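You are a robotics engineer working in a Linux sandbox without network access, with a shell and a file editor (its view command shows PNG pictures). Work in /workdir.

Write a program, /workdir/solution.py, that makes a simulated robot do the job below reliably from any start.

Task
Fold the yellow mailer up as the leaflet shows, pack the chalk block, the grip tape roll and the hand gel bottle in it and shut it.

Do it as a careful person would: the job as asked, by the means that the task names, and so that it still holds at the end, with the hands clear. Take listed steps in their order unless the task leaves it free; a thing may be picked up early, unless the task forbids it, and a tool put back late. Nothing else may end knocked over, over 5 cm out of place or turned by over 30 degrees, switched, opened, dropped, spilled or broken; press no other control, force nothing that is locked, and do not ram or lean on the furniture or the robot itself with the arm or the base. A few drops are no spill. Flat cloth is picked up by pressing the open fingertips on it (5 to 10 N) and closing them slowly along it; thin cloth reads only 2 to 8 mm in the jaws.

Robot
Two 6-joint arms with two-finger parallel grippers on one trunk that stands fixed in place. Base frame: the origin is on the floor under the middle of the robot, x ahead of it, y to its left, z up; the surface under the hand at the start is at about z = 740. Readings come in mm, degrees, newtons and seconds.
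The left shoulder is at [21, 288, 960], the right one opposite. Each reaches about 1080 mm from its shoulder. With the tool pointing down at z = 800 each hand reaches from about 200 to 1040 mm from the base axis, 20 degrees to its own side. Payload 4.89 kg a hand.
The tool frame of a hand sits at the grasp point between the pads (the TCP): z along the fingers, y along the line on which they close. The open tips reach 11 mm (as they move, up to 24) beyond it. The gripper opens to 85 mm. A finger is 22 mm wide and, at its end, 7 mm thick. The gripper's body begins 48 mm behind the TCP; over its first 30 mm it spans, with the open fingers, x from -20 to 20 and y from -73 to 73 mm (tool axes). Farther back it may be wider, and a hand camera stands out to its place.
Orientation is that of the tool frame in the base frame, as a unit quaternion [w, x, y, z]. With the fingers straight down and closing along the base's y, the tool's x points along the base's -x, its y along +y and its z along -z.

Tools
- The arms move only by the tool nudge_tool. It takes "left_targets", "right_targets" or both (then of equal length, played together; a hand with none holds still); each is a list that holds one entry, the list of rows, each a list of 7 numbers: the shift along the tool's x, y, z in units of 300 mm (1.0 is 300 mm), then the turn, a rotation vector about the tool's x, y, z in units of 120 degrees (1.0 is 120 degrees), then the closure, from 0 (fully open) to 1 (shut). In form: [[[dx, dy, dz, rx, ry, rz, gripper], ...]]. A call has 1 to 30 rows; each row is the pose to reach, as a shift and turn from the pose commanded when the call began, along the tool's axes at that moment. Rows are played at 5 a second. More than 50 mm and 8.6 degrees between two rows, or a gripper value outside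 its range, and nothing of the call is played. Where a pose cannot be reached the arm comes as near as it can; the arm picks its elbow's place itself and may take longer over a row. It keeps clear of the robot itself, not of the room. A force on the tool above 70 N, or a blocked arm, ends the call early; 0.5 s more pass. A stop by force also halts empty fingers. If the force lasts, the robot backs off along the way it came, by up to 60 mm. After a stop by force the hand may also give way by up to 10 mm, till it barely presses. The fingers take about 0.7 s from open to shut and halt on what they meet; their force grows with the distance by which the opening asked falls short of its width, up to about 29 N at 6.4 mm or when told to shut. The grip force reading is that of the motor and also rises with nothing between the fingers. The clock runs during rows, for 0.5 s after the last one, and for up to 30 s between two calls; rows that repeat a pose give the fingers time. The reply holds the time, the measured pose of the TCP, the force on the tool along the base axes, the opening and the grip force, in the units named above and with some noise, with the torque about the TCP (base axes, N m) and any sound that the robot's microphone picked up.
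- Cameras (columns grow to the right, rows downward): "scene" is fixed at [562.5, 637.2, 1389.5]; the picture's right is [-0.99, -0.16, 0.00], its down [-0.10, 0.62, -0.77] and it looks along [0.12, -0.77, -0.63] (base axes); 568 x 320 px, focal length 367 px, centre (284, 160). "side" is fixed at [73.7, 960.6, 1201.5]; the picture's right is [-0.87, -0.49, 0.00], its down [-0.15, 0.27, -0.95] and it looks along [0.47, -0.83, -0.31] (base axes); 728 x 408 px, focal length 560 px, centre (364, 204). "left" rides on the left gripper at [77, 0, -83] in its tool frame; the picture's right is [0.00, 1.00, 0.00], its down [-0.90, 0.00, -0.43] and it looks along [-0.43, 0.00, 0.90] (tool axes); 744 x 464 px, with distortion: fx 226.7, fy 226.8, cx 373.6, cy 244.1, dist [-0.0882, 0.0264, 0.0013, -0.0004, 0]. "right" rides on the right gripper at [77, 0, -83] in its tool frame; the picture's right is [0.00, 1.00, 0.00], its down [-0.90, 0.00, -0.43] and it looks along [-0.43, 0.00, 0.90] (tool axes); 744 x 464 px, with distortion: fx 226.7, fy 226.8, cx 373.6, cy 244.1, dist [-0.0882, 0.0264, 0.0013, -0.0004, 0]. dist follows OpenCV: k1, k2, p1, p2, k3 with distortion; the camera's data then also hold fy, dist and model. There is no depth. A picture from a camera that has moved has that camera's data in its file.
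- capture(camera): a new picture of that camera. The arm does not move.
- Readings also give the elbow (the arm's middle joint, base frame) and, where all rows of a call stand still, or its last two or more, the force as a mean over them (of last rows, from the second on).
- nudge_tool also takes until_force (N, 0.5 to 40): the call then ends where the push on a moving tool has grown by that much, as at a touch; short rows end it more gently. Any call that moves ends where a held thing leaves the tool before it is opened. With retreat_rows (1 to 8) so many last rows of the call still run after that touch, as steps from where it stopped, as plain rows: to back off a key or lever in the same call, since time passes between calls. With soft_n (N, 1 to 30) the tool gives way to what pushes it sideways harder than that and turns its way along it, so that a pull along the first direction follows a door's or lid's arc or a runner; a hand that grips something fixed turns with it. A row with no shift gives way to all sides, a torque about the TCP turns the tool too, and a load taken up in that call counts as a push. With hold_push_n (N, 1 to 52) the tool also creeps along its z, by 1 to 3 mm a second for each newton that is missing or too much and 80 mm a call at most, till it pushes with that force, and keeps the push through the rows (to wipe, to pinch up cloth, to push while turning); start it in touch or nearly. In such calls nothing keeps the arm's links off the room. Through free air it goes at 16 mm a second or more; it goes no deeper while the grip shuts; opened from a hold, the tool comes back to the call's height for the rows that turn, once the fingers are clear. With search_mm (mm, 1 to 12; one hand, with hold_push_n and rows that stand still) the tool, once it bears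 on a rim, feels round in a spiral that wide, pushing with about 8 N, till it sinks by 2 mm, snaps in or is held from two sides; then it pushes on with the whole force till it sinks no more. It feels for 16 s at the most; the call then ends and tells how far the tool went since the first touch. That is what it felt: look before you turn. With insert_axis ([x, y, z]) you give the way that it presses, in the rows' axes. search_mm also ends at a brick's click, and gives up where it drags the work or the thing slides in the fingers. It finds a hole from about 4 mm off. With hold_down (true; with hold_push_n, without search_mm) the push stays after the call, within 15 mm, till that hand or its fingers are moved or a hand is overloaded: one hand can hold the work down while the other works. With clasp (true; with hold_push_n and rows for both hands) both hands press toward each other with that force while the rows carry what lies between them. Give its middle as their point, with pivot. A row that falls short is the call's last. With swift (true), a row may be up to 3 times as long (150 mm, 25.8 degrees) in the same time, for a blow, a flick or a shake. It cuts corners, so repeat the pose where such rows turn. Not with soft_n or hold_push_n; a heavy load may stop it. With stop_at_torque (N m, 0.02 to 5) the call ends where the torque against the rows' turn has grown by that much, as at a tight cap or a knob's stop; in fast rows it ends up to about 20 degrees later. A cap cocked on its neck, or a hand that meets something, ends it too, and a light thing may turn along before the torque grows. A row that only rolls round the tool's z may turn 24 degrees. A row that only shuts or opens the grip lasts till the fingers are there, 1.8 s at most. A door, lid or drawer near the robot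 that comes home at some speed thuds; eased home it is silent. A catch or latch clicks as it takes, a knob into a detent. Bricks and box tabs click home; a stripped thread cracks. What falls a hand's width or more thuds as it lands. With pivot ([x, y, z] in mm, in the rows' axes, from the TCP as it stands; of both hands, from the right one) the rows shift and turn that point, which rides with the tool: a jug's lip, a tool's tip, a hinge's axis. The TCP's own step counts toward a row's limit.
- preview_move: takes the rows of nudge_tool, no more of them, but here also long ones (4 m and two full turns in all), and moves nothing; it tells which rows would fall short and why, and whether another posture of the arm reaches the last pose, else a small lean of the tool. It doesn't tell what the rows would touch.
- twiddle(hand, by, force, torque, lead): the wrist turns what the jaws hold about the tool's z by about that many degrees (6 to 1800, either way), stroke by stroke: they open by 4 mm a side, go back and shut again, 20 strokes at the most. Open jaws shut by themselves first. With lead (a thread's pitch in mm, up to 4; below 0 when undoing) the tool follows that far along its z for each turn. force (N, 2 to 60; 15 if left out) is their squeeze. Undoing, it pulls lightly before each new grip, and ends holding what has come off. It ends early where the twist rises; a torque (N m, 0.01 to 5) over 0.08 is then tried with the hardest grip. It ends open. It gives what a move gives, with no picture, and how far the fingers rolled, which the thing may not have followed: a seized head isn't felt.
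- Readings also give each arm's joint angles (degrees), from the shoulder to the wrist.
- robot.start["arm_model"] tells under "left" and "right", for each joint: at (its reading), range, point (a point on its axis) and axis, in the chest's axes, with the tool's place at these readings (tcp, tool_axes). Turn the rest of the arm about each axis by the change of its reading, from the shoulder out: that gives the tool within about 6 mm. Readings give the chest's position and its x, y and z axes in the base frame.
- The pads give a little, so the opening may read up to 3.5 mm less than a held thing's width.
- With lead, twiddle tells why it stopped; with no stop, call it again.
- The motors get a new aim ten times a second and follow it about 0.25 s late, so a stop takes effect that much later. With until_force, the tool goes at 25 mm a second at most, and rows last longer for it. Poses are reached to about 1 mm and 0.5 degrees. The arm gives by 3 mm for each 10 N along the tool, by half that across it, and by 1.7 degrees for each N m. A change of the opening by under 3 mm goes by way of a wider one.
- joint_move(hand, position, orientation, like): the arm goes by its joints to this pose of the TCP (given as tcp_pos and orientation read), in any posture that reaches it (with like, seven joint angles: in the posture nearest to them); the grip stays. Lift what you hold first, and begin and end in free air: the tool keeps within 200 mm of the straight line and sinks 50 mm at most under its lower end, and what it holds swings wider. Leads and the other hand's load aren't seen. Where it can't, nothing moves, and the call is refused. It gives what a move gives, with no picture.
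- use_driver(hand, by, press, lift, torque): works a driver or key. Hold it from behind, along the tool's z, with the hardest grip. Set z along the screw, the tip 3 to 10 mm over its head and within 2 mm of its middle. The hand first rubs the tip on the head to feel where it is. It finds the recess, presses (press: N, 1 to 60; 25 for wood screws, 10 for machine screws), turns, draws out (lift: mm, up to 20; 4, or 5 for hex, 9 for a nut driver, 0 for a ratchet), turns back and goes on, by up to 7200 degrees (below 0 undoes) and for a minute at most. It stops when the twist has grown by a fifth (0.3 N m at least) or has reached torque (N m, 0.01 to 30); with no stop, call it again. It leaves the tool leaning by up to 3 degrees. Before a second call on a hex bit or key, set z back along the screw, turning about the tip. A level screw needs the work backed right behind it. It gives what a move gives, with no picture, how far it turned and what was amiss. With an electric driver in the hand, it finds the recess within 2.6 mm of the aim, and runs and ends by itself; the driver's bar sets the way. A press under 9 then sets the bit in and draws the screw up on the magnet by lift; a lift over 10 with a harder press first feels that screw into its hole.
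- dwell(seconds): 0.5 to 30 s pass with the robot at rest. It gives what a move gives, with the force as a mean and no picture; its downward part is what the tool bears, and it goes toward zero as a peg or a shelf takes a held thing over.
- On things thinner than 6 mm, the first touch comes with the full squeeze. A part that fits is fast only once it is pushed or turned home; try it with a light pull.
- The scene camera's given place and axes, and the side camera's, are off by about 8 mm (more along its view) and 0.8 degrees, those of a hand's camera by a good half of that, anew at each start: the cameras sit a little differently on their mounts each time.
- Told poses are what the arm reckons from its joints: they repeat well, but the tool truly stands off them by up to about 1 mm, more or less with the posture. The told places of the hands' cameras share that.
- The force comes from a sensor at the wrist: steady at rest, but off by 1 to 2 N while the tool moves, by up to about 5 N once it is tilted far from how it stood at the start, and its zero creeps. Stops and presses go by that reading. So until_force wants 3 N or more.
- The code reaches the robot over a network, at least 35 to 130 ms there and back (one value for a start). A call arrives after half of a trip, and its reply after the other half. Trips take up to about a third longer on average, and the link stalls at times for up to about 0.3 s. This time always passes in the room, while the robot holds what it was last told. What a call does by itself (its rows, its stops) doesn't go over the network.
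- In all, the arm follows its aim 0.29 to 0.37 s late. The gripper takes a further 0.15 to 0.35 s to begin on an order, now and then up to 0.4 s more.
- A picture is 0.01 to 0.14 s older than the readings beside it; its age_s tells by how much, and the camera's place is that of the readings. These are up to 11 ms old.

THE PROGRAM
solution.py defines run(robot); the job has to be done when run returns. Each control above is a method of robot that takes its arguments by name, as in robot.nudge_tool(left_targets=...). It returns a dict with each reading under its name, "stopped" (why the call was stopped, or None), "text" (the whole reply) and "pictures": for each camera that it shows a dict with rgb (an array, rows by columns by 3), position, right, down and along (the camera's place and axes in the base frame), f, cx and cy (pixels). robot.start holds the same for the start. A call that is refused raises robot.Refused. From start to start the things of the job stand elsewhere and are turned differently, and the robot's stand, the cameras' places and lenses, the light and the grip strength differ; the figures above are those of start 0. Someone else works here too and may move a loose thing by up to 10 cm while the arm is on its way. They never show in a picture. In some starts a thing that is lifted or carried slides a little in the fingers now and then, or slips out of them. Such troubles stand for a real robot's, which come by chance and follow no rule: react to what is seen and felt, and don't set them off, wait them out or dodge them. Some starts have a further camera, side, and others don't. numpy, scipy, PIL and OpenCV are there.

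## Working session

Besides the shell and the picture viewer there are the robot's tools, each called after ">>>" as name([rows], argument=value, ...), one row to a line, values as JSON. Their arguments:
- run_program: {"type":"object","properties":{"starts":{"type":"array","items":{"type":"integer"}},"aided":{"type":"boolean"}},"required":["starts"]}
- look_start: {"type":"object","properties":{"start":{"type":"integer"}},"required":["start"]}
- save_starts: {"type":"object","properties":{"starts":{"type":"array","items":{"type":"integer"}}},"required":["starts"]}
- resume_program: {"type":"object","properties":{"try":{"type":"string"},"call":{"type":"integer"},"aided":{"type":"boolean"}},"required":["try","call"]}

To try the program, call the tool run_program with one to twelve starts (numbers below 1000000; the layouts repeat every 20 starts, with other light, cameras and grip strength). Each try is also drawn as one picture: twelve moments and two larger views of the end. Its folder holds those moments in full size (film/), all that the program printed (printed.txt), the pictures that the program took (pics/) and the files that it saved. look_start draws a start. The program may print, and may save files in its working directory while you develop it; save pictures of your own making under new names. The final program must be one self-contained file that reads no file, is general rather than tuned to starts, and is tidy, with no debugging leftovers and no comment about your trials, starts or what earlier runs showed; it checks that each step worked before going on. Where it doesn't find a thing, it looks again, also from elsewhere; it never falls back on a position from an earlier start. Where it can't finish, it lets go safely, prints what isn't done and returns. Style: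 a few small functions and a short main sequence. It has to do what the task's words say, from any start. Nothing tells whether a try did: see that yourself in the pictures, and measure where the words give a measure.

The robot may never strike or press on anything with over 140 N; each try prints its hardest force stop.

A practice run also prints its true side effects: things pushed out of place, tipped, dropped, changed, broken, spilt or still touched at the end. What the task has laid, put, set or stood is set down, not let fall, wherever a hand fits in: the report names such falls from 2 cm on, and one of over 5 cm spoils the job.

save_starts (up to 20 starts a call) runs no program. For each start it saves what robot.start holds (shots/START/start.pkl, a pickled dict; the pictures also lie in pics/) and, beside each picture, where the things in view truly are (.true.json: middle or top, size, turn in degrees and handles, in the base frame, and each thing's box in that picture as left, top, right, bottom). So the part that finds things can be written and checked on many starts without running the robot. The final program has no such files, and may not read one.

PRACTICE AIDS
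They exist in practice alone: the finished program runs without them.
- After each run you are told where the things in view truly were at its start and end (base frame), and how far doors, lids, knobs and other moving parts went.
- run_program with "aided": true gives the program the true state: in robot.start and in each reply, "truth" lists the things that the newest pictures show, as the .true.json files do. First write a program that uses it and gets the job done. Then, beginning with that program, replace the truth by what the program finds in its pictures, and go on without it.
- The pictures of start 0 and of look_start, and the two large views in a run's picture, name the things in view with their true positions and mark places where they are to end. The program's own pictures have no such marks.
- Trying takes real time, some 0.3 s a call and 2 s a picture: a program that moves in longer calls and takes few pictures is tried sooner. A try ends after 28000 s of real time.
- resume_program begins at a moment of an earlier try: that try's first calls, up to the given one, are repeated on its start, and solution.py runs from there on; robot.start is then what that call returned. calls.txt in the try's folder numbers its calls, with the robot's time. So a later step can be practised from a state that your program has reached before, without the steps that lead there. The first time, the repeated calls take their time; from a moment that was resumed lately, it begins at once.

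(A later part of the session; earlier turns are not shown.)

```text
truly, at the end (base frame, mm): yellow mailer middle [625.0, 38.0, 741.0], turned -90.0 degrees; chalk block middle [634.0, 47.0, 758.0], turned 180.0 degrees; yellow mailer inside top [629.0, 38.0, 743.0], turned -90.0 degrees; grip tape roll middle [623.0, -12.0, 755.0], turned 149.0 degrees; hand gel bottle middle [638.0, 95.0, 754.0], turned 175.0 degrees; yellow mailer right wall top middle [625.0, -57.0, 797.0], turned to 85.8 degrees (shut 90.0, open 0.0); yellow mailer left wall top middle [626.0, 133.0, 797.0], turned to 86.6 degrees (shut 90.0, open 0.0); yellow mailer right front ear middle [590.0, -57.0, 770.0], turned to 89.5 degrees (shut 90.0, open 0.0); yellow mailer left front ear middle [591.0, 133.0, 770.0], turned to 89.5 degrees (shut 90.0, open 0.0); yellow mailer right outer wall middle [625.0, -61.0, 769.0], turned to 89.5 degrees (shut 90.0, open 0.0); yellow mailer left outer wall middle [626.0, 137.0, 769.0], turned to 89.5 degrees (shut 90.0, open 0.0); yellow mailer right inner wall middle [625.0, -53.0, 770.0], turned to 93.5 degrees (shut 90.0, open 0.0); yellow mailer right lid wing middle [627.0, -49.0, 774.0], turned to 88.9 degrees (shut 90.0, open 0.0); yellow mailer left inner wall middle [626.0, 129.0, 770.0], turned to 92.6 degrees (shut 90.0, open 0.0); yellow mailer left lid wing middle [627.0, 125.0, 774.0], turned to 88.9 degrees (shut 90.0, open 0.0); yellow mailer right back ear middle [658.0, -57.0, 768.0], turned to 89.5 degrees (shut 90.0, open 0.0)
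truly, parts that move: yellow mailer front wall turns from 90 (shut) to 0 (open) degrees: 0 at the start, -0.1 to 146.8 on the way, 85.7 at the end; yellow mailer right front ear turns from 90 (shut) to 0 (open) degrees: -0 at the start, -27.9 to 146.5 on the way, 89.5 at the end; yellow mailer right outer wall turns from 90 (shut) to 0 (open) degrees: -0 at the start, -0.2 to 90.5 on the way, 89.5 at the end; yellow mailer left front ear turns from 90 (shut) to 0 (open) degrees: -0 at the start, -27.9 to 146.2 on the way, 89.5 at the end; yellow mailer right wall top turns from 90 (shut) to 0 (open) degrees: 0 at the start, 0 to 97.7 on the way, 85.8 at the end; yellow mailer right inner wall turns from 90 (shut) to 0 (open) degrees: 0 at the start, 0 to 109.3 on the way, 93.5 at the end; yellow mailer left outer wall turns from 90 (shut) to 0 (open) degrees: -0 at the start, -0 to 90.5 on the way, 89.5 at the end; yellow mailer right back ear turns from 90 (shut) to 0 (open) degrees: 0 at the start, -27.8 to 143.4 on the way, 89.5 at the end
The mailer is folded, packed and shut.

start 111: the program ran to its end; ended at 633 s after 280 calls; force stops 0; side effects: none; picture: runs/055_start111/film.png
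truly, at the start (base frame, mm): yellow mailer middle [618.0, 84.0, 741.0], turned -75.0 degrees; chalk block middle [555.0, -212.0, 755.0], turned -133.0 degrees; yellow mailer inside top [622.0, 85.0, 743.0], turned -75.0 degrees; grip tape roll middle [730.0, -186.0, 752.0], turned -83.0 degrees; hand gel bottle middle [870.0, -125.0, 751.0], turned -121.0 degrees; yellow mailer left back ear middle [668.0, 223.0, 741.0], turned to 0.0 degrees (shut 90.0, open 0.0); yellow mailer left inner wall middle [568.0, 264.0, 741.0], turned to 0.0 degrees (shut 90.0, open 0.0); yellow mailer left wall top middle [576.0, 235.0, 741.0], turned to 0.0 degrees (shut 90.0, open 0.0); yellow mailer left lid wing middle [756.0, 232.0, 741.0], turned to 0.0 degrees (shut 90.0, open 0.0); scrap tray middle [666.0, 415.0, 752.0], turned -90.0 degrees; yellow mailer left outer wall middle [585.0, 205.0, 741.0], turned to -0.0 degrees (shut 90.0, open 0.0); vinyl hand weight middle [682.0, -440.0, 761.0], turned 0.0 degrees; vinyl hand weight middle [770.0, -440.0, 764.0], turned 0.0 degrees; vinyl hand weight middle [594.0, -440.0, 764.0], turned 0.0 degrees; yellow mailer right inner wall middle [667.0, -97.0, 741.0], turned to 0.0 degrees (shut 90.0, open 0.0); yellow mailer back wall middle [701.0, 106.0, 741.0], turned to -0.0 degrees (shut 90.0, open 0.0)
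truly, at the end (base frame, mm): yellow mailer middle [566.0, 36.0, 741.0], turned -90.0 degrees; chalk block middle [577.0, 44.0, 758.0], turned 179.0 degrees; yellow mailer inside top [570.0, 36.0, 743.0], turned -90.0 degrees; grip tape roll middle [565.0, -15.0, 755.0], turned -11.0 degrees; hand gel bottle middle [578.0, 93.0, 754.0], turned 177.0 degrees; yellow mailer right wall top middle [566.0, -59.0, 797.0], turned to 86.3 degrees (shut 90.0, open 0.0); yellow mailer left wall top middle [566.0, 131.0, 797.0], turned to 87.0 degrees (shut 90.0, open 0.0); yellow mailer right front ear middle [531.0, -59.0, 770.0], turned to 89.5 degrees (shut 90.0, open 0.0); yellow mailer left front ear middle [531.0, 131.0, 770.0], turned to 89.5 degrees (shut 90.0, open 0.0); yellow mailer right outer wall middle [566.0, -62.0, 769.0], turned to 89.5 degrees (shut 90.0, open 0.0); yellow mailer left outer wall middle [566.0, 135.0, 769.0], turned to 89.5 degrees (shut 90.0, open 0.0); yellow mailer right inner wall middle [566.0, -55.0, 770.0], turned to 92.9 degrees (shut 90.0, open 0.0); yellow mailer right lid wing middle [568.0, -51.0, 774.0], turned to 90.3 degrees (shut 90.0, open 0.0); yellow mailer left inner wall middle [566.0, 128.0, 770.0], turned to 92.2 degrees (shut 90.0, open 0.0); yellow mailer left lid wing middle [568.0, 123.0, 774.0], turned to 90.0 degrees (shut 90.0, open 0.0); yellow mailer right back ear middle [599.0, -59.0, 768.0], turned to 89.5 degrees (shut 90.0, open 0.0)
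truly, parts that move: yellow mailer left back ear turns from 90 (shut) to 0 (open) degrees: 0 at the start, -27.9 to 147.2 on the way, 89.5 at the end; yellow mailer left inner wall turns from 90 (shut) to 0 (open) degrees: 0 at the start, 0 to 109.8 on the way, 92.2 at the end; yellow mailer left wall top turns from 90 (shut) to 0 (open) degrees: 0 at the start, 0 to 98 on the way, 87 at the end; yellow mailer left lid wing turns from 90 (shut) to 0 (open) degrees: 0 at the start, 0 to 157.2 on the way, 90 at the end; yellow mailer left outer wall turns from 90 (shut) to 0 (open) degrees: -0 at the start, -0 to 90.5 on the way, 89.5 at the end; yellow mailer right inner wall turns from 90 (shut) to 0 (open) degrees: 0 at the start, 0 to 109.6 on the way, 92.9 at the end; yellow mailer back wall turns from 90 (shut) to 0 (open) degrees: -0 at the start, -0.4 to 148 on the way, 89.2 at the end; yellow mailer right outer wall turns from 90 (shut) to 0 (open) degrees: -0 at the start, -0.2 to 90.5 on the way, 89.5 at the end
The mailer is folded, packed and shut.

start 113: the program ran to its end; ended at 588 s after 264 calls; force stops 0; side effects: none; picture: runs/055_start113/film.png
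truly, at the start (base frame, mm): yellow mailer middle [727.0, 62.0, 741.0], turned -74.0 degrees; chalk block middle [694.0, -302.0, 755.0], turned -5.0 degrees; yellow mailer inside top [731.0, 63.0, 743.0], turned -74.0 degrees; grip tape roll middle [923.0, -281.0, 752.0], turned -81.0 degrees; hand gel bottle middle [824.0, -197.0, 751.0], turned 158.0 degrees; vinyl hand weight middle [606.0, -440.0, 761.0], turned 0.0 degrees; vinyl hand weight middle [694.0, -440.0, 764.0], turned 0.0 degrees; vinyl hand weight middle [782.0, -440.0, 761.0], turned 0.0 degrees; yellow mailer right front ear middle [679.0, -78.0, 741.0], turned to -0.0 degrees (shut 90.0, open 0.0); yellow mailer right inner wall middle [779.0, -118.0, 741.0], turned to 0.0 degrees (shut 90.0, open 0.0); yellow mailer left front ear middle [612.0, 155.0, 741.0], turned to -0.0 degrees (shut 90.0, open 0.0); thumb nut middle [650.0, -554.0, 749.0], turned -90.0 degrees; yellow mailer right wall top middle [771.0, -89.0, 741.0], turned to 0.0 degrees (shut 90.0, open 0.0); thumb nut middle [738.0, -554.0, 749.0], turned -90.0 degrees; vinyl hand weight middle [870.0, -440.0, 764.0], turned 0.0 degrees; yellow mailer right outer wall middle [762.0, -59.0, 741.0], turned to -0.0 degrees (shut 90.0, open 0.0)
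truly, at the end (base frame, mm): yellow mailer middle [623.0, 18.0, 741.0], turned -90.0 degrees; chalk block middle [631.0, 28.0, 758.0], turned 0.0 degrees; yellow mailer inside top [627.0, 18.0, 743.0], turned -90.0 degrees; grip tape roll middle [621.0, -32.0, 755.0], turned 9.0 degrees; hand gel bottle middle [633.0, 77.0, 754.0], turned 179.0 degrees; yellow mailer right wall top middle [623.0, -77.0, 797.0], turned to 86.6 degrees (shut 90.0, open 0.0); yellow mailer left wall top middle [624.0, 114.0, 797.0], turned to 88.1 degrees (shut 90.0, open 0.0); yellow mailer right front ear middle [588.0, -77.0, 770.0], turned to 89.5 degrees (shut 90.0, open 0.0); yellow mailer left front ear middle [589.0, 114.0, 770.0], turned to 89.5 degrees (shut 90.0, open 0.0); yellow mailer right outer wall middle [623.0, -80.0, 769.0], turned to 89.5 degrees (shut 90.0, open 0.0); yellow mailer left outer wall middle [624.0, 117.0, 769.0], turned to 89.5 degrees (shut 90.0, open 0.0); yellow mailer right inner wall middle [623.0, -73.0, 770.0], turned to 92.6 degrees (shut 90.0, open 0.0); yellow mailer right lid wing middle [625.0, -69.0, 774.0], turned to 89.0 degrees (shut 90.0, open 0.0); yellow mailer left inner wall middle [624.0, 110.0, 770.0], turned to 91.1 degrees (shut 90.0, open 0.0); yellow mailer left lid wing middle [626.0, 106.0, 774.0], turned to 88.9 degrees (shut 90.0, open 0.0); yellow mailer right back ear middle [656.0, -77.0, 768.0], turned to 89.5 degrees (shut 90.0, open 0.0)
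truly, parts that move: yellow mailer right front ear turns from 90 (shut) to 0 (open) degrees: -0 at the start, -29 to 146.4 on the way, 89.5 at the end; yellow mailer right inner wall turns from 90 (shut) to 0 (open) degrees: 0 at the start, 0 to 109.8 on the way, 92.6 at the end; yellow mailer left front ear turns from 90 (shut) to 0 (open) degrees: -0 at the start, -29 to 145.9 on the way, 89.5 at the end; yellow mailer right wall top turns from 90 (shut) to 0 (open) degrees: 0 at the start, 0 to 96.4 on the way, 86.6 at the end; yellow mailer right outer wall turns from 90 (shut) to 0 (open) degrees: -0 at the start, -0.2 to 90.5 on the way, 89.5 at the end; yellow mailer left back ear turns from 90 (shut) to 0 (open) degrees: 0 at the start, -27.8 to 144.7 on the way, 89.5 at the end; yellow mailer right back ear turns from 90 (shut) to 0 (open) degrees: 0 at the start, -27.8 to 144.9 on the way, 89.5 at the end; yellow mailer left outer wall turns from 90 (shut) to 0 (open) degrees: -0 at the start, -0 to 90.5 on the way, 89.5 at the end
The mailer is folded, packed and shut.

start 115: the program ran to its end; ended at 603 s after 268 calls; force stops 0; side effects: none; picture: runs/055_start115/film.png
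truly, at the start (base frame, mm): yellow mailer middle [646.0, -13.0, 741.0], turned -73.0 degrees; chalk block middle [923.0, -355.0, 755.0], turned 84.0 degrees; yellow mailer inside top [650.0, -12.0, 743.0], turned -73.0 degrees; grip tape roll middle [811.0, -356.0, 752.0], turned 40.0 degrees; hand gel bottle middle [827.0, -229.0, 751.0], turned -38.0 degrees; yellow mailer left outer wall middle [610.0, 108.0, 741.0], turned to -0.0 degrees (shut 90.0, open 0.0); yellow mailer left front ear middle [530.0, 78.0, 741.0], turned to -0.0 degrees (shut 90.0, open 0.0); yellow mailer left wall top middle [601.0, 137.0, 741.0], turned to 0.0 degrees (shut 90.0, open 0.0); yellow mailer left inner wall middle [592.0, 166.0, 741.0], turned to 0.0 degrees (shut 90.0, open 0.0); yellow mailer front wall middle [564.0, -38.0, 741.0], turned to 0.0 degrees (shut 90.0, open 0.0); yellow mailer left back ear middle [693.0, 128.0, 741.0], turned to 0.0 degrees (shut 90.0, open 0.0); yellow mailer back wall middle [729.0, 12.0, 741.0], turned to -0.0 degrees (shut 90.0, open 0.0); vinyl hand weight middle [606.0, -490.0, 761.0], turned 0.0 degrees; vinyl hand weight middle [694.0, -490.0, 764.0], turned 0.0 degrees; yellow mailer left lid wing middle [781.0, 140.0, 741.0], turned to 0.0 degrees (shut 90.0, open 0.0); yellow mailer right outer wall middle [683.0, -133.0, 741.0], turned to -0.0 degrees (shut 90.0, open 0.0)
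truly, at the end (base frame, mm): yellow mailer middle [622.0, 19.0, 741.0], turned -90.0 degrees; chalk block middle [634.0, 28.0, 758.0], turned 0.0 degrees; yellow mailer inside top [626.0, 19.0, 743.0], turned -90.0 degrees; grip tape roll middle [621.0, -34.0, 755.0], turned 126.0 degrees; hand gel bottle middle [632.0, 76.0, 754.0], turned 2.0 degrees; yellow mailer right wall top middle [623.0, -76.0, 797.0], turned to 87.6 degrees (shut 90.0, open 0.0); yellow mailer left wall top middle [621.0, 114.0, 797.0], turned to 85.5 degrees (shut 90.0, open 0.0); yellow mailer right front ear middle [588.0, -76.0, 770.0], turned to 89.5 degrees (shut 90.0, open 0.0); yellow mailer left front ear middle [586.0, 114.0, 770.0], turned to 89.5 degrees (shut 90.0, open 0.0); yellow mailer right outer wall middle [623.0, -79.0, 769.0], turned to 89.5 degrees (shut 90.0, open 0.0); yellow mailer left outer wall middle [621.0, 118.0, 769.0], turned to 89.5 degrees (shut 90.0, open 0.0); yellow mailer right inner wall middle [622.0, -72.0, 770.0], turned to 91.6 degrees (shut 90.0, open 0.0); yellow mailer left inner wall middle [621.0, 111.0, 770.0], turned to 93.7 degrees (shut 90.0, open 0.0); yellow mailer right lid wing middle [626.0, -68.0, 774.0], turned to 88.9 degrees (shut 90.0, open 0.0); yellow mailer left lid wing middle [625.0, 107.0, 774.0], turned to 88.9 degrees (shut 90.0, open 0.0); yellow mailer right back ear middle [657.0, -76.0, 769.0], turned to 89.5 degrees (shut 90.0, open 0.0)
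truly, parts that move: yellow mailer left outer wall turns from 90 (shut) to 0 (open) degrees: -0 at the start, -0 to 90.5 on the way, 89.5 at the end; yellow mailer left front ear turns from 90 (shut) to 0 (open) degrees: -0 at the start, -33.3 to 145.3 on the way, 89.5 at the end; yellow mailer left wall top turns from 90 (shut) to 0 (open) degrees: 0 at the start, 0 to 97.5 on the way, 85.5 at the end; yellow mailer left inner wall turns from 90 (shut) to 0 (open) degrees: 0 at the start, 0 to 110 on the way, 93.7 at the end; yellow mailer front wall turns from 90 (shut) to 0 (open) degrees: 0 at the start, 0 to 148 on the way, 85.7 at the end; yellow mailer left back ear turns from 90 (shut) to 0 (open) degrees: 0 at the start, -27.8 to 145.8 on the way, 89.5 at the end; yellow mailer back wall turns from 90 (shut) to 0 (open) degrees: -0 at the start, -0.2 to 148 on the way, 87.6 at the end; yellow mailer left lid wing turns from 90 (shut) to 0 (open) degrees: 0 at the start, 0 to 154.6 on the way, 88.9 at the end
The mailer is folded, packed and shut.

start 116: the program ran to its end; ended at 643 s after 290 calls; force stops 0; side effects: none; picture: runs/055_start116/film.png
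truly, at the start (base frame, mm): yellow mailer middle [622.0, 41.0, 741.0], turned -72.0 degrees; chalk block middle [578.0, -194.0, 755.0], turned -34.0 degrees; yellow mailer inside top [625.0, 42.0, 743.0], turned -72.0 degrees; grip tape roll middle [786.0, -278.0, 752.0], turned -42.0 degrees; hand gel bottle middle [683.0, -253.0, 751.0], turned 128.0 degrees; yellow mailer left front ear middle [504.0, 131.0, 741.0], turned to -0.0 degrees (shut 90.0, open 0.0); yellow mailer left outer wall middle [583.0, 161.0, 741.0], turned to -0.0 degrees (shut 90.0, open 0.0); yellow mailer left wall top middle [574.0, 191.0, 741.0], turned to 0.0 degrees (shut 90.0, open 0.0); yellow mailer front wall middle [539.0, 15.0, 741.0], turned to 0.0 degrees (shut 90.0, open 0.0); yellow mailer left inner wall middle [565.0, 220.0, 741.0], turned to 0.0 degrees (shut 90.0, open 0.0); yellow mailer left back ear middle [666.0, 182.0, 741.0], turned to 0.0 degrees (shut 90.0, open 0.0); vinyl hand weight middle [594.0, -440.0, 764.0], turned 0.0 degrees; vinyl hand weight middle [682.0, -440.0, 761.0], turned 0.0 degrees; yellow mailer back wall middle [704.0, 67.0, 741.0], turned to -0.0 degrees (shut 90.0, open 0.0); vinyl hand weight middle [770.0, -440.0, 764.0], turned 0.0 degrees; vinyl hand weight middle [506.0, -440.0, 761.0], turned 0.0 degrees
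truly, at the end (base frame, mm): yellow mailer middle [566.0, 61.0, 741.0], turned -90.0 degrees; chalk block middle [575.0, 70.0, 758.0], turned 0.0 degrees; yellow mailer inside top [570.0, 61.0, 743.0], turned -90.0 degrees; grip tape roll middle [566.0, 12.0, 755.0], turned 45.0 degrees; hand gel bottle middle [575.0, 116.0, 754.0], turned 179.0 degrees; yellow mailer right wall top middle [566.0, -34.0, 797.0], turned to 85.6 degrees (shut 90.0, open 0.0); yellow mailer left wall top middle [565.0, 156.0, 797.0], turned to 86.8 degrees (shut 90.0, open 0.0); yellow mailer right front ear middle [531.0, -34.0, 770.0], turned to 89.5 degrees (shut 90.0, open 0.0); yellow mailer left front ear middle [530.0, 156.0, 770.0], turned to 89.5 degrees (shut 90.0, open 0.0); yellow mailer right outer wall middle [566.0, -38.0, 769.0], turned to 89.5 degrees (shut 90.0, open 0.0); yellow mailer left outer wall middle [565.0, 160.0, 769.0], turned to 89.5 degrees (shut 90.0, open 0.0); yellow mailer right inner wall middle [566.0, -30.0, 770.0], turned to 93.6 degrees (shut 90.0, open 0.0); yellow mailer right lid wing middle [567.0, -26.0, 775.0], turned to 90.6 degrees (shut 90.0, open 0.0); yellow mailer left inner wall middle [565.0, 152.0, 770.0], turned to 92.4 degrees (shut 90.0, open 0.0); yellow mailer left lid wing middle [566.0, 148.0, 775.0], turned to 90.0 degrees (shut 90.0, open 0.0); yellow mailer right back ear middle [600.0, -34.0, 768.0], turned to 89.5 degrees (shut 90.0, open 0.0)
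truly, parts that move: yellow mailer left front ear turns from 90 (shut) to 0 (open) degrees: -0 at the start, -28.7 to 145.7 on the way, 89.5 at the end; yellow mailer left outer wall turns from 90 (shut) to 0 (open) degrees: -0 at the start, -0 to 90.5 on the way, 89.5 at the end; yellow mailer left wall top turns from 90 (shut) to 0 (open) degrees: 0 at the start, 0 to 97.7 on the way, 86.8 at the end; yellow mailer front wall turns from 90 (shut) to 0 (open) degrees: 0 at the start, -0.1 to 147 on the way, 85.8 at the end; yellow mailer left inner wall turns from 90 (shut) to 0 (open) degrees: 0 at the start, 0 to 109.5 on the way, 92.4 at the end; yellow mailer left back ear turns from 90 (shut) to 0 (open) degrees: 0 at the start, -32.6 to 146.6 on the way, 89.5 at the end; yellow mailer back wall turns from 90 (shut) to 0 (open) degrees: -0 at the start, -0.4 to 149.2 on the way, 89.6 at the end; yellow mailer right outer wall turns from 90 (shut) to 0 (open) degrees: -0 at the start, -0.2 to 90.5 on the way, 89.5 at the end
The mailer is folded, packed and shut.

start 119: the program ran to its end; ended at 607 s after 266 calls; force stops 0; side effects: none; picture: runs/055_start119/film.png
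truly, at the start (base frame, mm): yellow mailer middle [686.0, 163.0, 741.0], turned -105.0 degrees; chalk block middle [589.0, -209.0, 755.0], turned 42.0 degrees; yellow mailer inside top [690.0, 162.0, 743.0], turned -105.0 degrees; grip tape roll middle [752.0, -199.0, 752.0], turned 11.0 degrees; hand gel bottle middle [831.0, -114.0, 751.0], turned -8.0 degrees; yellow mailer left front ear middle [636.0, 302.0, 741.0], turned to -0.0 degrees (shut 90.0, open 0.0); yellow mailer left outer wall middle [720.0, 284.0, 741.0], turned to -0.0 degrees (shut 90.0, open 0.0); yellow mailer left wall top middle [728.0, 314.0, 741.0], turned to 0.0 degrees (shut 90.0, open 0.0); yellow mailer left inner wall middle [736.0, 343.0, 741.0], turned to 0.0 degrees (shut 90.0, open 0.0); vinyl hand weight middle [644.0, -340.0, 764.0], turned 0.0 degrees; yellow mailer front wall middle [603.0, 186.0, 741.0], turned to 0.0 degrees (shut 90.0, open 0.0); yellow mailer left back ear middle [801.0, 257.0, 741.0], turned to 0.0 degrees (shut 90.0, open 0.0); vinyl hand weight middle [556.0, -340.0, 761.0], turned 0.0 degrees; vinyl hand weight middle [732.0, -340.0, 761.0], turned 0.0 degrees; yellow mailer back wall middle [770.0, 140.0, 741.0], turned to -0.0 degrees (shut 90.0, open 0.0); yellow mailer left lid wing middle [881.0, 220.0, 741.0], turned to 0.0 degrees (shut 90.0, open 0.0)
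truly, at the end (base frame, mm): yellow mailer middle [576.0, 38.0, 741.0], turned -90.0 degrees; chalk block middle [584.0, 48.0, 758.0], turned 0.0 degrees; yellow mailer inside top [580.0, 38.0, 743.0], turned -90.0 degrees; grip tape roll middle [574.0, -12.0, 755.0], turned 83.0 degrees; hand gel bottle middle [581.0, 96.0, 754.0], turned 4.0 degrees; yellow mailer right wall top middle [576.0, -57.0, 797.0], turned to 85.0 degrees (shut 90.0, open 0.0); yellow mailer left wall top middle [575.0, 133.0, 797.0], turned to 88.2 degrees (shut 90.0, open 0.0); yellow mailer right front ear middle [541.0, -57.0, 770.0], turned to 89.5 degrees (shut 90.0, open 0.0); yellow mailer left front ear middle [540.0, 133.0, 770.0], turned to 89.5 degrees (shut 90.0, open 0.0); yellow mailer right outer wall middle [577.0, -60.0, 769.0], turned to 89.5 degrees (shut 90.0, open 0.0); yellow mailer right inner wall middle [576.0, -53.0, 770.0], turned to 94.3 degrees (shut 90.0, open 0.0); yellow mailer right lid wing middle [577.0, -49.0, 774.0], turned to 88.9 degrees (shut 90.0, open 0.0); yellow mailer left outer wall middle [575.0, 137.0, 769.0], turned to 89.5 degrees (shut 90.0, open 0.0); yellow mailer left inner wall middle [575.0, 130.0, 770.0], turned to 91.1 degrees (shut 90.0, open 0.0); yellow mailer left lid wing middle [576.0, 126.0, 774.0], turned to 88.9 degrees (shut 90.0, open 0.0); yellow mailer right back ear middle [609.0, -57.0, 768.0], turned to 89.5 degrees (shut 90.0, open 0.0)
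truly, parts that move: yellow mailer left front ear turns from 90 (shut) to 0 (open) degrees: -0 at the start, -28.2 to 145.5 on the way, 89.5 at the end; yellow mailer left outer wall turns from 90 (shut) to 0 (open) degrees: -0 at the start, -0 to 90.5 on the way, 89.5 at the end; yellow mailer left wall top turns from 90 (shut) to 0 (open) degrees: 0 at the start, 0 to 97.5 on the way, 88.2 at the end; yellow mailer left inner wall turns from 90 (shut) to 0 (open) degrees: 0 at the start, 0 to 99.2 on the way, 91.1 at the end; yellow mailer front wall turns from 90 (shut) to 0 (open) degrees: 0 at the start, -0.2 to 146.9 on the way, 85.4 at the end; yellow mailer left back ear turns from 90 (shut) to 0 (open) degrees: 0 at the start, -22.6 to 142.7 on the way, 89.5 at the end; yellow mailer back wall turns from 90 (shut) to 0 (open) degrees: -0 at the start, -0.7 to 145.7 on the way, 90 at the end; yellow mailer left lid wing turns from 90 (shut) to 0 (open) degrees: 0 at the start, 0 to 152.9 on the way, 88.9 at the end
The mailer is folded, packed and shut.

start 126: the program ran to its end; ended at 648 s after 295 calls; force stops 0; side effects: none; picture: runs/055_start126/film.png
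truly, at the start (base frame, mm): yellow mailer middle [828.0, 114.0, 741.0], turned 48.0 degrees; chalk block middle [656.0, -95.0, 755.0], turned 155.0 degrees; yellow mailer inside top [825.0, 117.0, 743.0], turned 48.0 degrees; grip tape roll middle [812.0, -188.0, 752.0], turned 163.0 degrees; hand gel bottle middle [639.0, -203.0, 751.0], turned 40.0 degrees; vinyl hand weight middle [606.0, -340.0, 761.0], turned 0.0 degrees; vinyl hand weight middle [694.0, -340.0, 764.0], turned 0.0 degrees; vinyl hand weight middle [782.0, -340.0, 761.0], turned 0.0 degrees; thumb nut middle [650.0, -454.0, 749.0], turned -90.0 degrees; yellow mailer tuck flap middle [642.0, 284.0, 741.0], turned to -0.0 degrees (shut 90.0, open 0.0); yellow mailer lid middle [702.0, 230.0, 741.0], turned to -0.0 degrees (shut 90.0, open 0.0); yellow mailer left lid wing middle [628.0, 151.0, 741.0], turned to 0.0 degrees (shut 90.0, open 0.0); thumb nut middle [738.0, -454.0, 749.0], turned -90.0 degrees; yellow mailer left inner wall middle [702.0, -24.0, 741.0], turned to 0.0 degrees (shut 90.0, open 0.0); yellow mailer right lid wing middle [773.0, 310.0, 741.0], turned to 0.0 degrees (shut 90.0, open 0.0); yellow mailer back wall middle [764.0, 172.0, 741.0], turned to -0.0 degrees (shut 90.0, open 0.0)
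truly, at the end (base frame, mm): yellow mailer middle [627.0, 160.0, 741.0], turned -91.0 degrees; chalk block middle [636.0, 170.0, 758.0], turned 179.0 degrees; yellow mailer inside top [631.0, 160.0, 743.0], turned -91.0 degrees; grip tape roll middle [625.0, 110.0, 755.0], turned -126.0 degrees; hand gel bottle middle [635.0, 217.0, 754.0], turned 2.0 degrees; yellow mailer right wall top middle [626.0, 65.0, 797.0], turned to 86.0 degrees (shut 90.0, open 0.0); yellow mailer left wall top middle [629.0, 256.0, 797.0], turned to 87.3 degrees (shut 90.0, open 0.0); yellow mailer right front ear middle [591.0, 66.0, 770.0], turned to 89.5 degrees (shut 90.0, open 0.0); yellow mailer left front ear middle [594.0, 256.0, 770.0], turned to 89.5 degrees (shut 90.0, open 0.0); yellow mailer right outer wall middle [626.0, 62.0, 769.0], turned to 89.5 degrees (shut 90.0, open 0.0); yellow mailer left outer wall middle [629.0, 259.0, 769.0], turned to 89.5 degrees (shut 90.0, open 0.0); yellow mailer right lid wing middle [625.0, 73.0, 774.0], turned to 88.9 degrees (shut 90.0, open 0.0); yellow mailer right inner wall middle [626.0, 69.0, 770.0], turned to 93.2 degrees (shut 90.0, open 0.0); yellow mailer left lid wing middle [628.0, 248.0, 774.0], turned to 88.9 degrees (shut 90.0, open 0.0); yellow mailer left inner wall middle [629.0, 252.0, 770.0], turned to 91.9 degrees (shut 90.0, open 0.0); yellow mailer right back ear middle [658.0, 65.0, 767.0], turned to 89.5 degrees (shut 90.0, open 0.0)
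truly, parts that move: yellow mailer tuck flap turns from 90 (shut) to 0 (open) degrees: -0 at the start, -0 to 112.9 on the way, 88.5 at the end; yellow mailer lid turns from 90 (shut) to 0 (open) degrees: -0 at the start, -5 to 90.9 on the way, 90.9 at the end; yellow mailer left lid wing turns from 90 (shut) to 0 (open) degrees: 0 at the start, -0.1 to 154.3 on the way, 88.9 at the end; yellow mailer left inner wall turns from 90 (shut) to 0 (open) degrees: 0 at the start, 0 to 108.2 on the way, 91.9 at the end; yellow mailer right lid wing turns from 90 (shut) to 0 (open) degrees: 0 at the start, -6.1 to 154.4 on the way, 88.9 at the end; yellow mailer back wall turns from 90 (shut) to 0 (open) degrees: -0 at the start, -0.6 to 148 on the way, 91.4 at the end; yellow mailer left outer wall turns from 90 (shut) to 0 (open) degrees: -0 at the start, -0 to 90.5 on the way, 89.5 at the end; yellow mailer left front ear turns from 90 (shut) to 0 (open) degrees: -0 at the start, -27.9 to 144.5 on the way, 89.5 at the end
The mailer is folded, packed and shut.
```

```bash
cd /workdir; cp solution.py good_055.py; rm -f tmp/c/*; for r in runs/055_start*; do cp $(ls $r/pics/*_right.png | tail -1) tmp/c/${r##*start}.png; done; ./sheet 'tmp/c/*.png' 4 400 380 150 700 380; ls runs/055_start103 runs/055_start103/film
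```

```text
runs/055_start103:
calls.txt
film
film.png
pics
printed.txt
solution.py

runs/055_start103/film:
00_0s.png
01_25s.png
02_49s.png
03_83s.png
04_111s.png
05_150s.png
06_204s.png
07_254s.png
08_317s.png
09_418s.png
10_523s.png
11_634s.png
```

View /workdir/tmp/sheet.png

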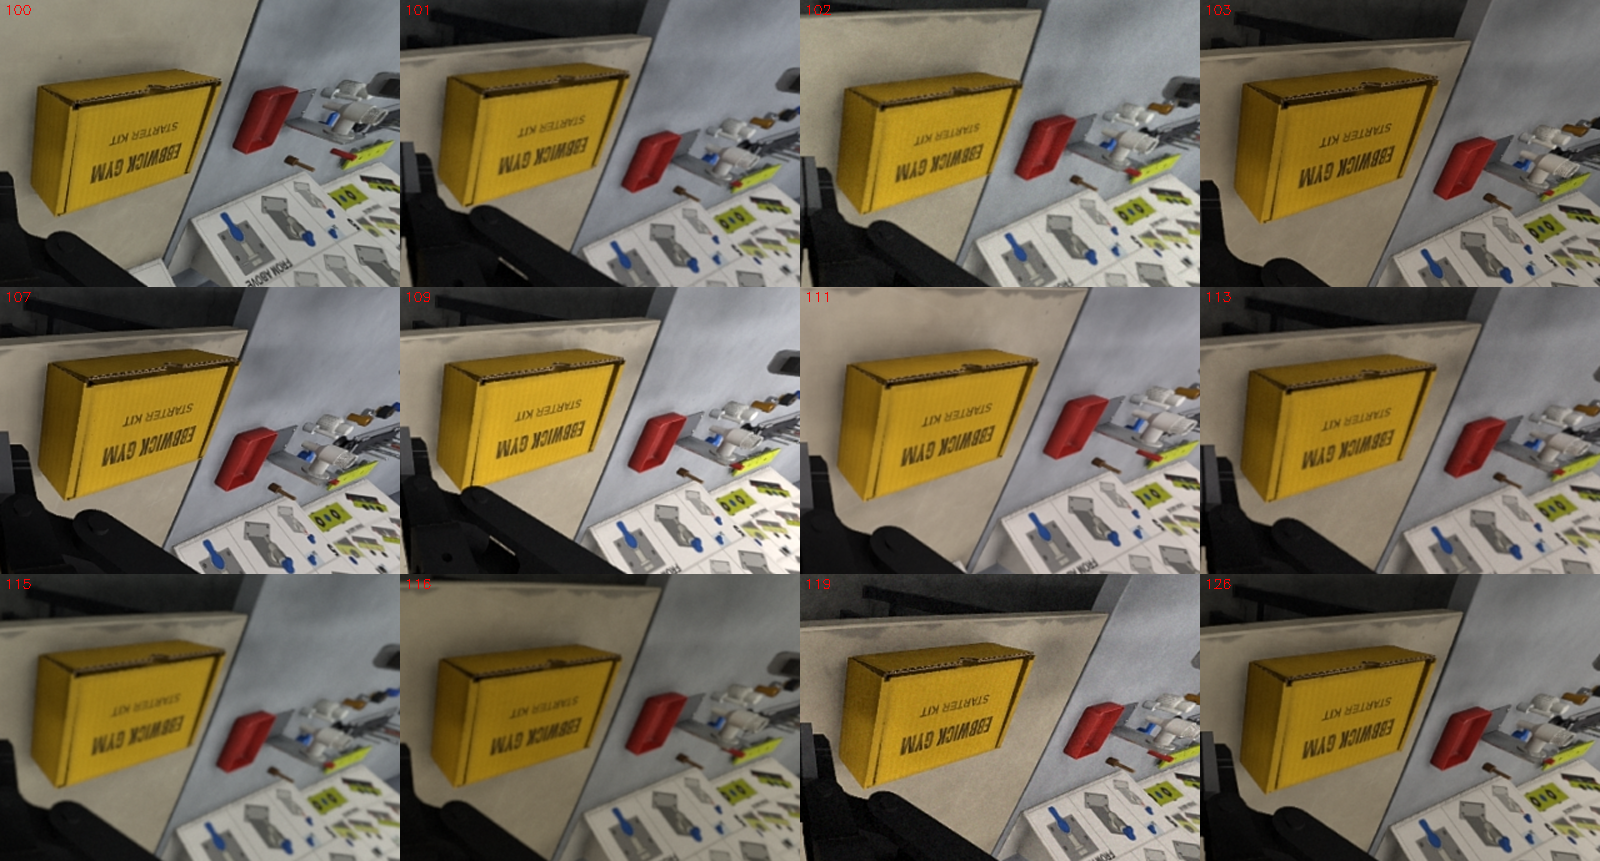

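View /workdir/runs/055_start103/film.png

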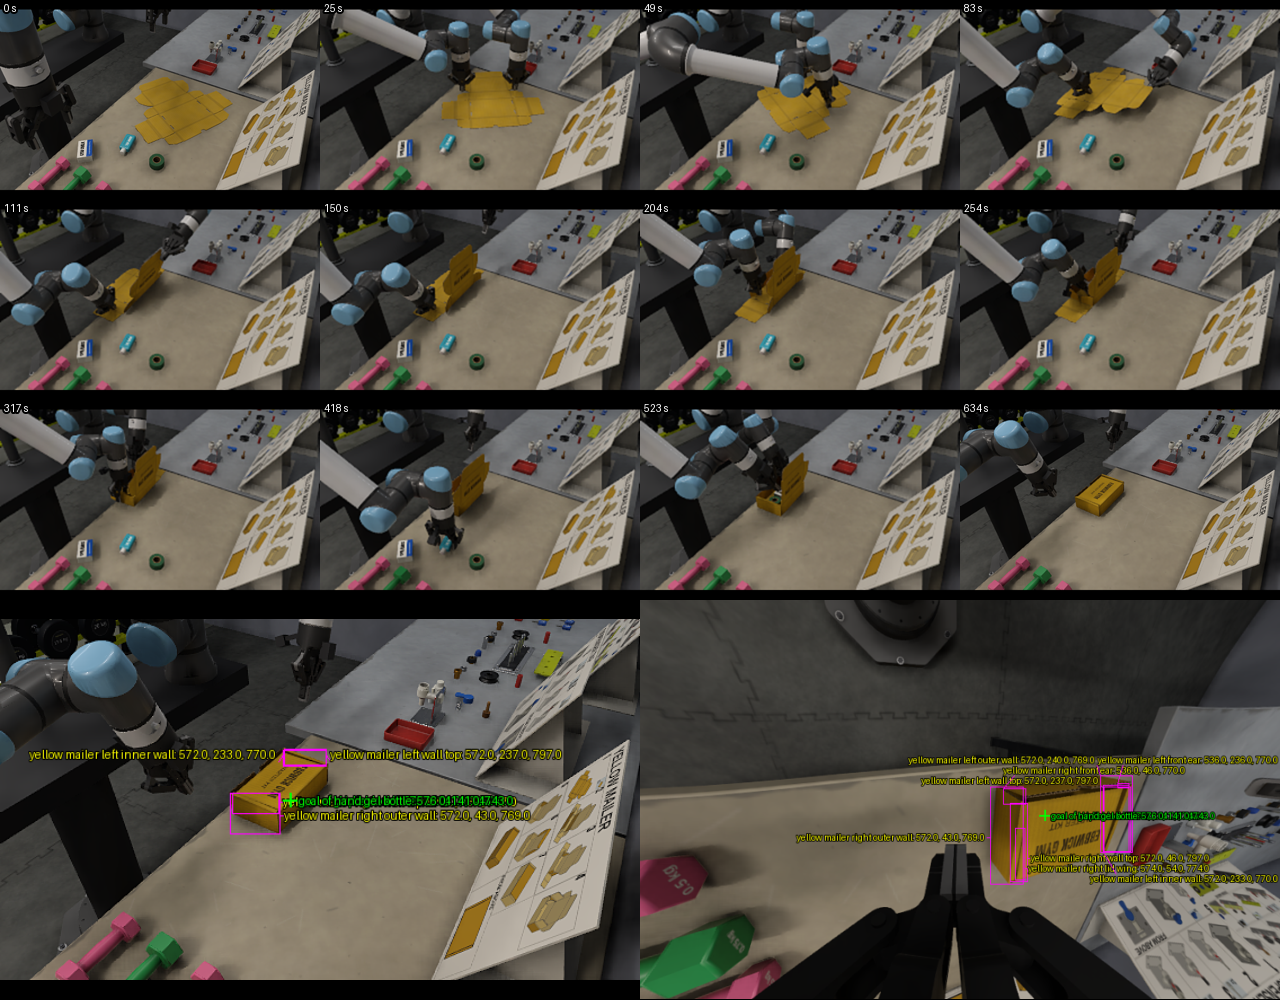

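>>> run_program(starts=[104,105,108,110,112,114,117,118,122,127,133,145])

```text
start 104: the program ran to its end; ended at 599 s after 265 calls; force stops 0; side effects: none; picture: runs/056_start104/film.png
truly, at the start (base frame, mm): yellow mailer middle [629.0, 134.0, 741.0], turned -81.0 degrees; chalk block middle [645.0, -215.0, 755.0], turned -115.0 degrees; yellow mailer inside top [633.0, 135.0, 743.0], turned -81.0 degrees; grip tape roll middle [811.0, -24.0, 752.0], turned -62.0 degrees; hand gel bottle middle [804.0, -195.0, 751.0], turned 62.0 degrees; yellow mailer left back ear middle [695.0, 267.0, 741.0], turned to 0.0 degrees (shut 90.0, open 0.0); yellow mailer left outer wall middle [610.0, 259.0, 741.0], turned to -0.0 degrees (shut 90.0, open 0.0); yellow mailer left lid wing middle [784.0, 267.0, 741.0], turned to 0.0 degrees (shut 90.0, open 0.0); yellow mailer left wall top middle [606.0, 289.0, 741.0], turned to 0.0 degrees (shut 90.0, open 0.0); yellow mailer back wall middle [715.0, 147.0, 741.0], turned to -0.0 degrees (shut 90.0, open 0.0); yellow mailer left inner wall middle [601.0, 319.0, 741.0], turned to 0.0 degrees (shut 90.0, open 0.0); yellow mailer lid middle [799.0, 160.0, 741.0], turned to -0.0 degrees (shut 90.0, open 0.0); vinyl hand weight middle [644.0, -390.0, 764.0], turned 0.0 degrees; yellow mailer left front ear middle [527.0, 241.0, 741.0], turned to -0.0 degrees (shut 90.0, open 0.0); vinyl hand weight middle [732.0, -390.0, 761.0], turned 0.0 degrees; vinyl hand weight middle [556.0, -390.0, 761.0], turned 0.0 degrees
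truly, at the end (base frame, mm): yellow mailer middle [573.0, 38.0, 741.0], turned -91.0 degrees; chalk block middle [582.0, 48.0, 758.0], turned 179.0 degrees; yellow mailer inside top [577.0, 37.0, 743.0], turned -91.0 degrees; grip tape roll middle [570.0, -13.0, 755.0], turned 0.0 degrees; hand gel bottle middle [579.0, 95.0, 754.0], turned 2.0 degrees; yellow mailer right wall top middle [572.0, -58.0, 797.0], turned to 86.7 degrees (shut 90.0, open 0.0); yellow mailer left wall top middle [575.0, 133.0, 797.0], turned to 87.4 degrees (shut 90.0, open 0.0); yellow mailer right front ear middle [537.0, -57.0, 770.0], turned to 89.5 degrees (shut 90.0, open 0.0); yellow mailer left front ear middle [539.0, 133.0, 770.0], turned to 89.5 degrees (shut 90.0, open 0.0); yellow mailer right outer wall middle [572.0, -61.0, 769.0], turned to 89.5 degrees (shut 90.0, open 0.0); yellow mailer left outer wall middle [575.0, 136.0, 769.0], turned to 89.5 degrees (shut 90.0, open 0.0); yellow mailer right inner wall middle [572.0, -54.0, 770.0], turned to 92.6 degrees (shut 90.0, open 0.0); yellow mailer right lid wing middle [575.0, -50.0, 774.0], turned to 88.9 degrees (shut 90.0, open 0.0); yellow mailer left inner wall middle [575.0, 129.0, 770.0], turned to 91.8 degrees (shut 90.0, open 0.0); yellow mailer left lid wing middle [577.0, 125.0, 774.0], turned to 88.9 degrees (shut 90.0, open 0.0); yellow mailer right back ear middle [606.0, -58.0, 768.0], turned to 89.5 degrees (shut 90.0, open 0.0)
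truly, parts that move: yellow mailer left back ear turns from 90 (shut) to 0 (open) degrees: 0 at the start, -27.8 to 147.2 on the way, 89.5 at the end; yellow mailer left outer wall turns from 90 (shut) to 0 (open) degrees: -0 at the start, -0 to 90.5 on the way, 89.5 at the end; yellow mailer left lid wing turns from 90 (shut) to 0 (open) degrees: 0 at the start, 0 to 154.3 on the way, 88.9 at the end; yellow mailer left wall top turns from 90 (shut) to 0 (open) degrees: 0 at the start, 0 to 97.1 on the way, 87.4 at the end; yellow mailer back wall turns from 90 (shut) to 0 (open) degrees: -0 at the start, -0.6 to 148 on the way, 88.3 at the end; yellow mailer left inner wall turns from 90 (shut) to 0 (open) degrees: 0 at the start, 0 to 108.9 on the way, 91.8 at the end; yellow mailer lid turns from 90 (shut) to 0 (open) degrees: -0 at the start, -4.7 to 94 on the way, 94 at the end; yellow mailer left front ear turns from 90 (shut) to 0 (open) degrees: -0 at the start, -30 to 145.3 on the way, 89.5 at the end
The mailer is folded, packed and shut.

start 105: the program ran to its end; ended at 388 s after 174 calls; force stops 0; side effects: none; picture: runs/056_start105/film.png
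truly, at the start (base frame, mm): yellow mailer middle [736.0, 240.0, 741.0], turned -84.0 degrees; chalk block middle [644.0, -88.0, 755.0], turned -65.0 degrees; yellow mailer inside top [740.0, 240.0, 743.0], turned -84.0 degrees; grip tape roll middle [768.0, -119.0, 752.0], turned -16.0 degrees; hand gel bottle middle [888.0, 3.0, 751.0], turned -40.0 degrees; yellow mailer front wall middle [650.0, 232.0, 741.0], turned to 0.0 degrees (shut 90.0, open 0.0); vinyl hand weight middle [606.0, -290.0, 761.0], turned 0.0 degrees; yellow mailer left front ear middle [639.0, 352.0, 741.0], turned to -0.0 degrees (shut 90.0, open 0.0); yellow mailer right front ear middle [663.0, 111.0, 741.0], turned to -0.0 degrees (shut 90.0, open 0.0); vinyl hand weight middle [694.0, -290.0, 764.0], turned 0.0 degrees; yellow mailer left outer wall middle [724.0, 365.0, 741.0], turned to -0.0 degrees (shut 90.0, open 0.0); yellow mailer right outer wall middle [748.0, 115.0, 741.0], turned to -0.0 degrees (shut 90.0, open 0.0); yellow mailer left wall top middle [721.0, 396.0, 741.0], turned to 0.0 degrees (shut 90.0, open 0.0); vinyl hand weight middle [782.0, -290.0, 761.0], turned 0.0 degrees; yellow mailer right inner wall middle [754.0, 54.0, 741.0], turned to 0.0 degrees (shut 90.0, open 0.0); yellow mailer right wall top middle [751.0, 84.0, 741.0], turned to 0.0 degrees (shut 90.0, open 0.0)
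truly, at the end (base frame, mm): yellow mailer middle [625.0, 179.0, 741.0], turned -90.0 degrees; chalk block middle [644.0, -88.0, 755.0], turned -65.0 degrees; yellow mailer inside top [629.0, 179.0, 743.0], turned -90.0 degrees; grip tape roll middle [768.0, -119.0, 752.0], turned -16.0 degrees; hand gel bottle middle [862.0, -65.0, 751.0], turned -34.0 degrees; yellow mailer right lid wing middle [691.0, 72.0, 855.0], turned to 0.4 degrees (shut 90.0, open 0.0); yellow mailer left lid wing middle [691.0, 286.0, 855.0], turned to 0.0 degrees (shut 90.0, open 0.0); yellow mailer left wall top middle [625.0, 274.0, 797.0], turned to 87.9 degrees (shut 90.0, open 0.0); yellow mailer tuck flap middle [696.0, 179.0, 935.0], turned to 0.5 degrees (shut 90.0, open 0.0); yellow mailer left front ear middle [590.0, 274.0, 769.0], turned to 89.5 degrees (shut 90.0, open 0.0); yellow mailer left outer wall middle [625.0, 277.0, 769.0], turned to 89.4 degrees (shut 90.0, open 0.0); yellow mailer left inner wall middle [625.0, 270.0, 770.0], turned to 91.4 degrees (shut 90.0, open 0.0); yellow mailer lid middle [691.0, 179.0, 854.0], turned to 0.5 degrees (shut 90.0, open 0.0); yellow mailer left back ear middle [660.0, 274.0, 769.0], turned to 89.5 degrees (shut 90.0, open 0.0); mailer leaflet middle [1131.0, 99.0, 873.0], turned -86.0 degrees; yellow mailer right back ear middle [660.0, 84.0, 769.0], turned to 89.5 degrees (shut 90.0, open 0.0)
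truly, parts that move: yellow mailer front wall turns from 90 (shut) to 0 (open) degrees: 0 at the start, -0.1 to 146.5 on the way, 85.9 at the end; yellow mailer left front ear turns from 90 (shut) to 0 (open) degrees: -0 at the start, -27.9 to 145.3 on the way, 89.5 at the end; yellow mailer right front ear turns from 90 (shut) to 0 (open) degrees: -0 at the start, -27.9 to 144.5 on the way, 89.5 at the end; yellow mailer left outer wall turns from 90 (shut) to 0 (open) degrees: -0 at the start, -0 to 90.5 on the way, 89.4 at the end; yellow mailer right outer wall turns from 90 (shut) to 0 (open) degrees: -0 at the start, -0.2 to 90.5 on the way, 89.5 at the end; yellow mailer left wall top turns from 90 (shut) to 0 (open) degrees: 0 at the start, 0 to 98.5 on the way, 87.9 at the end; yellow mailer right inner wall turns from 90 (shut) to 0 (open) degrees: 0 at the start, 0 to 109.3 on the way, 94.1 at the end; yellow mailer right wall top turns from 90 (shut) to 0 (open) degrees: 0 at the start, 0 to 97.6 on the way, 85.1 at the end
Not done: the mailer is not packed, not shut; a pose is out of reach.

start 108: the program ran to its end; ended at 606 s after 262 calls; force stops 0; side effects: none; picture: runs/056_start108/film.png
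truly, at the start (base frame, mm): yellow mailer middle [533.0, 141.0, 741.0], turned -99.0 degrees; chalk block middle [615.0, -193.0, 755.0], turned -151.0 degrees; yellow mailer inside top [537.0, 140.0, 743.0], turned -99.0 degrees; grip tape roll middle [647.0, -72.0, 752.0], turned -41.0 degrees; hand gel bottle middle [784.0, -107.0, 751.0], turned -82.0 degrees; vinyl hand weight middle [594.0, -340.0, 764.0], turned 0.0 degrees; vinyl hand weight middle [682.0, -340.0, 761.0], turned 0.0 degrees; vinyl hand weight middle [506.0, -340.0, 761.0], turned 0.0 degrees; vinyl hand weight middle [770.0, -340.0, 764.0], turned 0.0 degrees; yellow mailer left inner wall middle [563.0, 326.0, 741.0], turned to 0.0 degrees (shut 90.0, open 0.0); yellow mailer left wall top middle [558.0, 296.0, 741.0], turned to 0.0 degrees (shut 90.0, open 0.0); yellow mailer left outer wall middle [553.0, 265.0, 741.0], turned to -0.0 degrees (shut 90.0, open 0.0); yellow mailer left back ear middle [637.0, 246.0, 741.0], turned to 0.0 degrees (shut 90.0, open 0.0); thumb nut middle [638.0, -454.0, 749.0], turned -90.0 degrees; thumb nut middle [550.0, -454.0, 749.0], turned -90.0 degrees; yellow mailer left front ear middle [469.0, 274.0, 741.0], turned to -0.0 degrees (shut 90.0, open 0.0)
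truly, at the end (base frame, mm): yellow mailer middle [564.0, 180.0, 741.0], turned -91.0 degrees; chalk block middle [572.0, 191.0, 758.0], turned 179.0 degrees; yellow mailer inside top [568.0, 180.0, 743.0], turned -91.0 degrees; grip tape roll middle [561.0, 131.0, 755.0], turned 17.0 degrees; hand gel bottle middle [576.0, 238.0, 754.0], turned 177.0 degrees; yellow mailer right wall top middle [563.0, 85.0, 797.0], turned to 88.0 degrees (shut 90.0, open 0.0); yellow mailer left wall top middle [565.0, 276.0, 797.0], turned to 87.4 degrees (shut 90.0, open 0.0); yellow mailer right front ear middle [527.0, 86.0, 770.0], turned to 89.5 degrees (shut 90.0, open 0.0); yellow mailer left front ear middle [529.0, 276.0, 770.0], turned to 89.5 degrees (shut 90.0, open 0.0); yellow mailer right outer wall middle [563.0, 82.0, 769.0], turned to 89.5 degrees (shut 90.0, open 0.0); yellow mailer left outer wall middle [565.0, 279.0, 769.0], turned to 89.5 degrees (shut 90.0, open 0.0); yellow mailer right inner wall middle [563.0, 89.0, 770.0], turned to 91.2 degrees (shut 90.0, open 0.0); yellow mailer right lid wing middle [566.0, 93.0, 774.0], turned to 89.6 degrees (shut 90.0, open 0.0); yellow mailer left inner wall middle [565.0, 272.0, 770.0], turned to 91.8 degrees (shut 90.0, open 0.0); yellow mailer left lid wing middle [568.0, 268.0, 774.0], turned to 89.3 degrees (shut 90.0, open 0.0); yellow mailer right back ear middle [597.0, 85.0, 769.0], turned to 89.5 degrees (shut 90.0, open 0.0)
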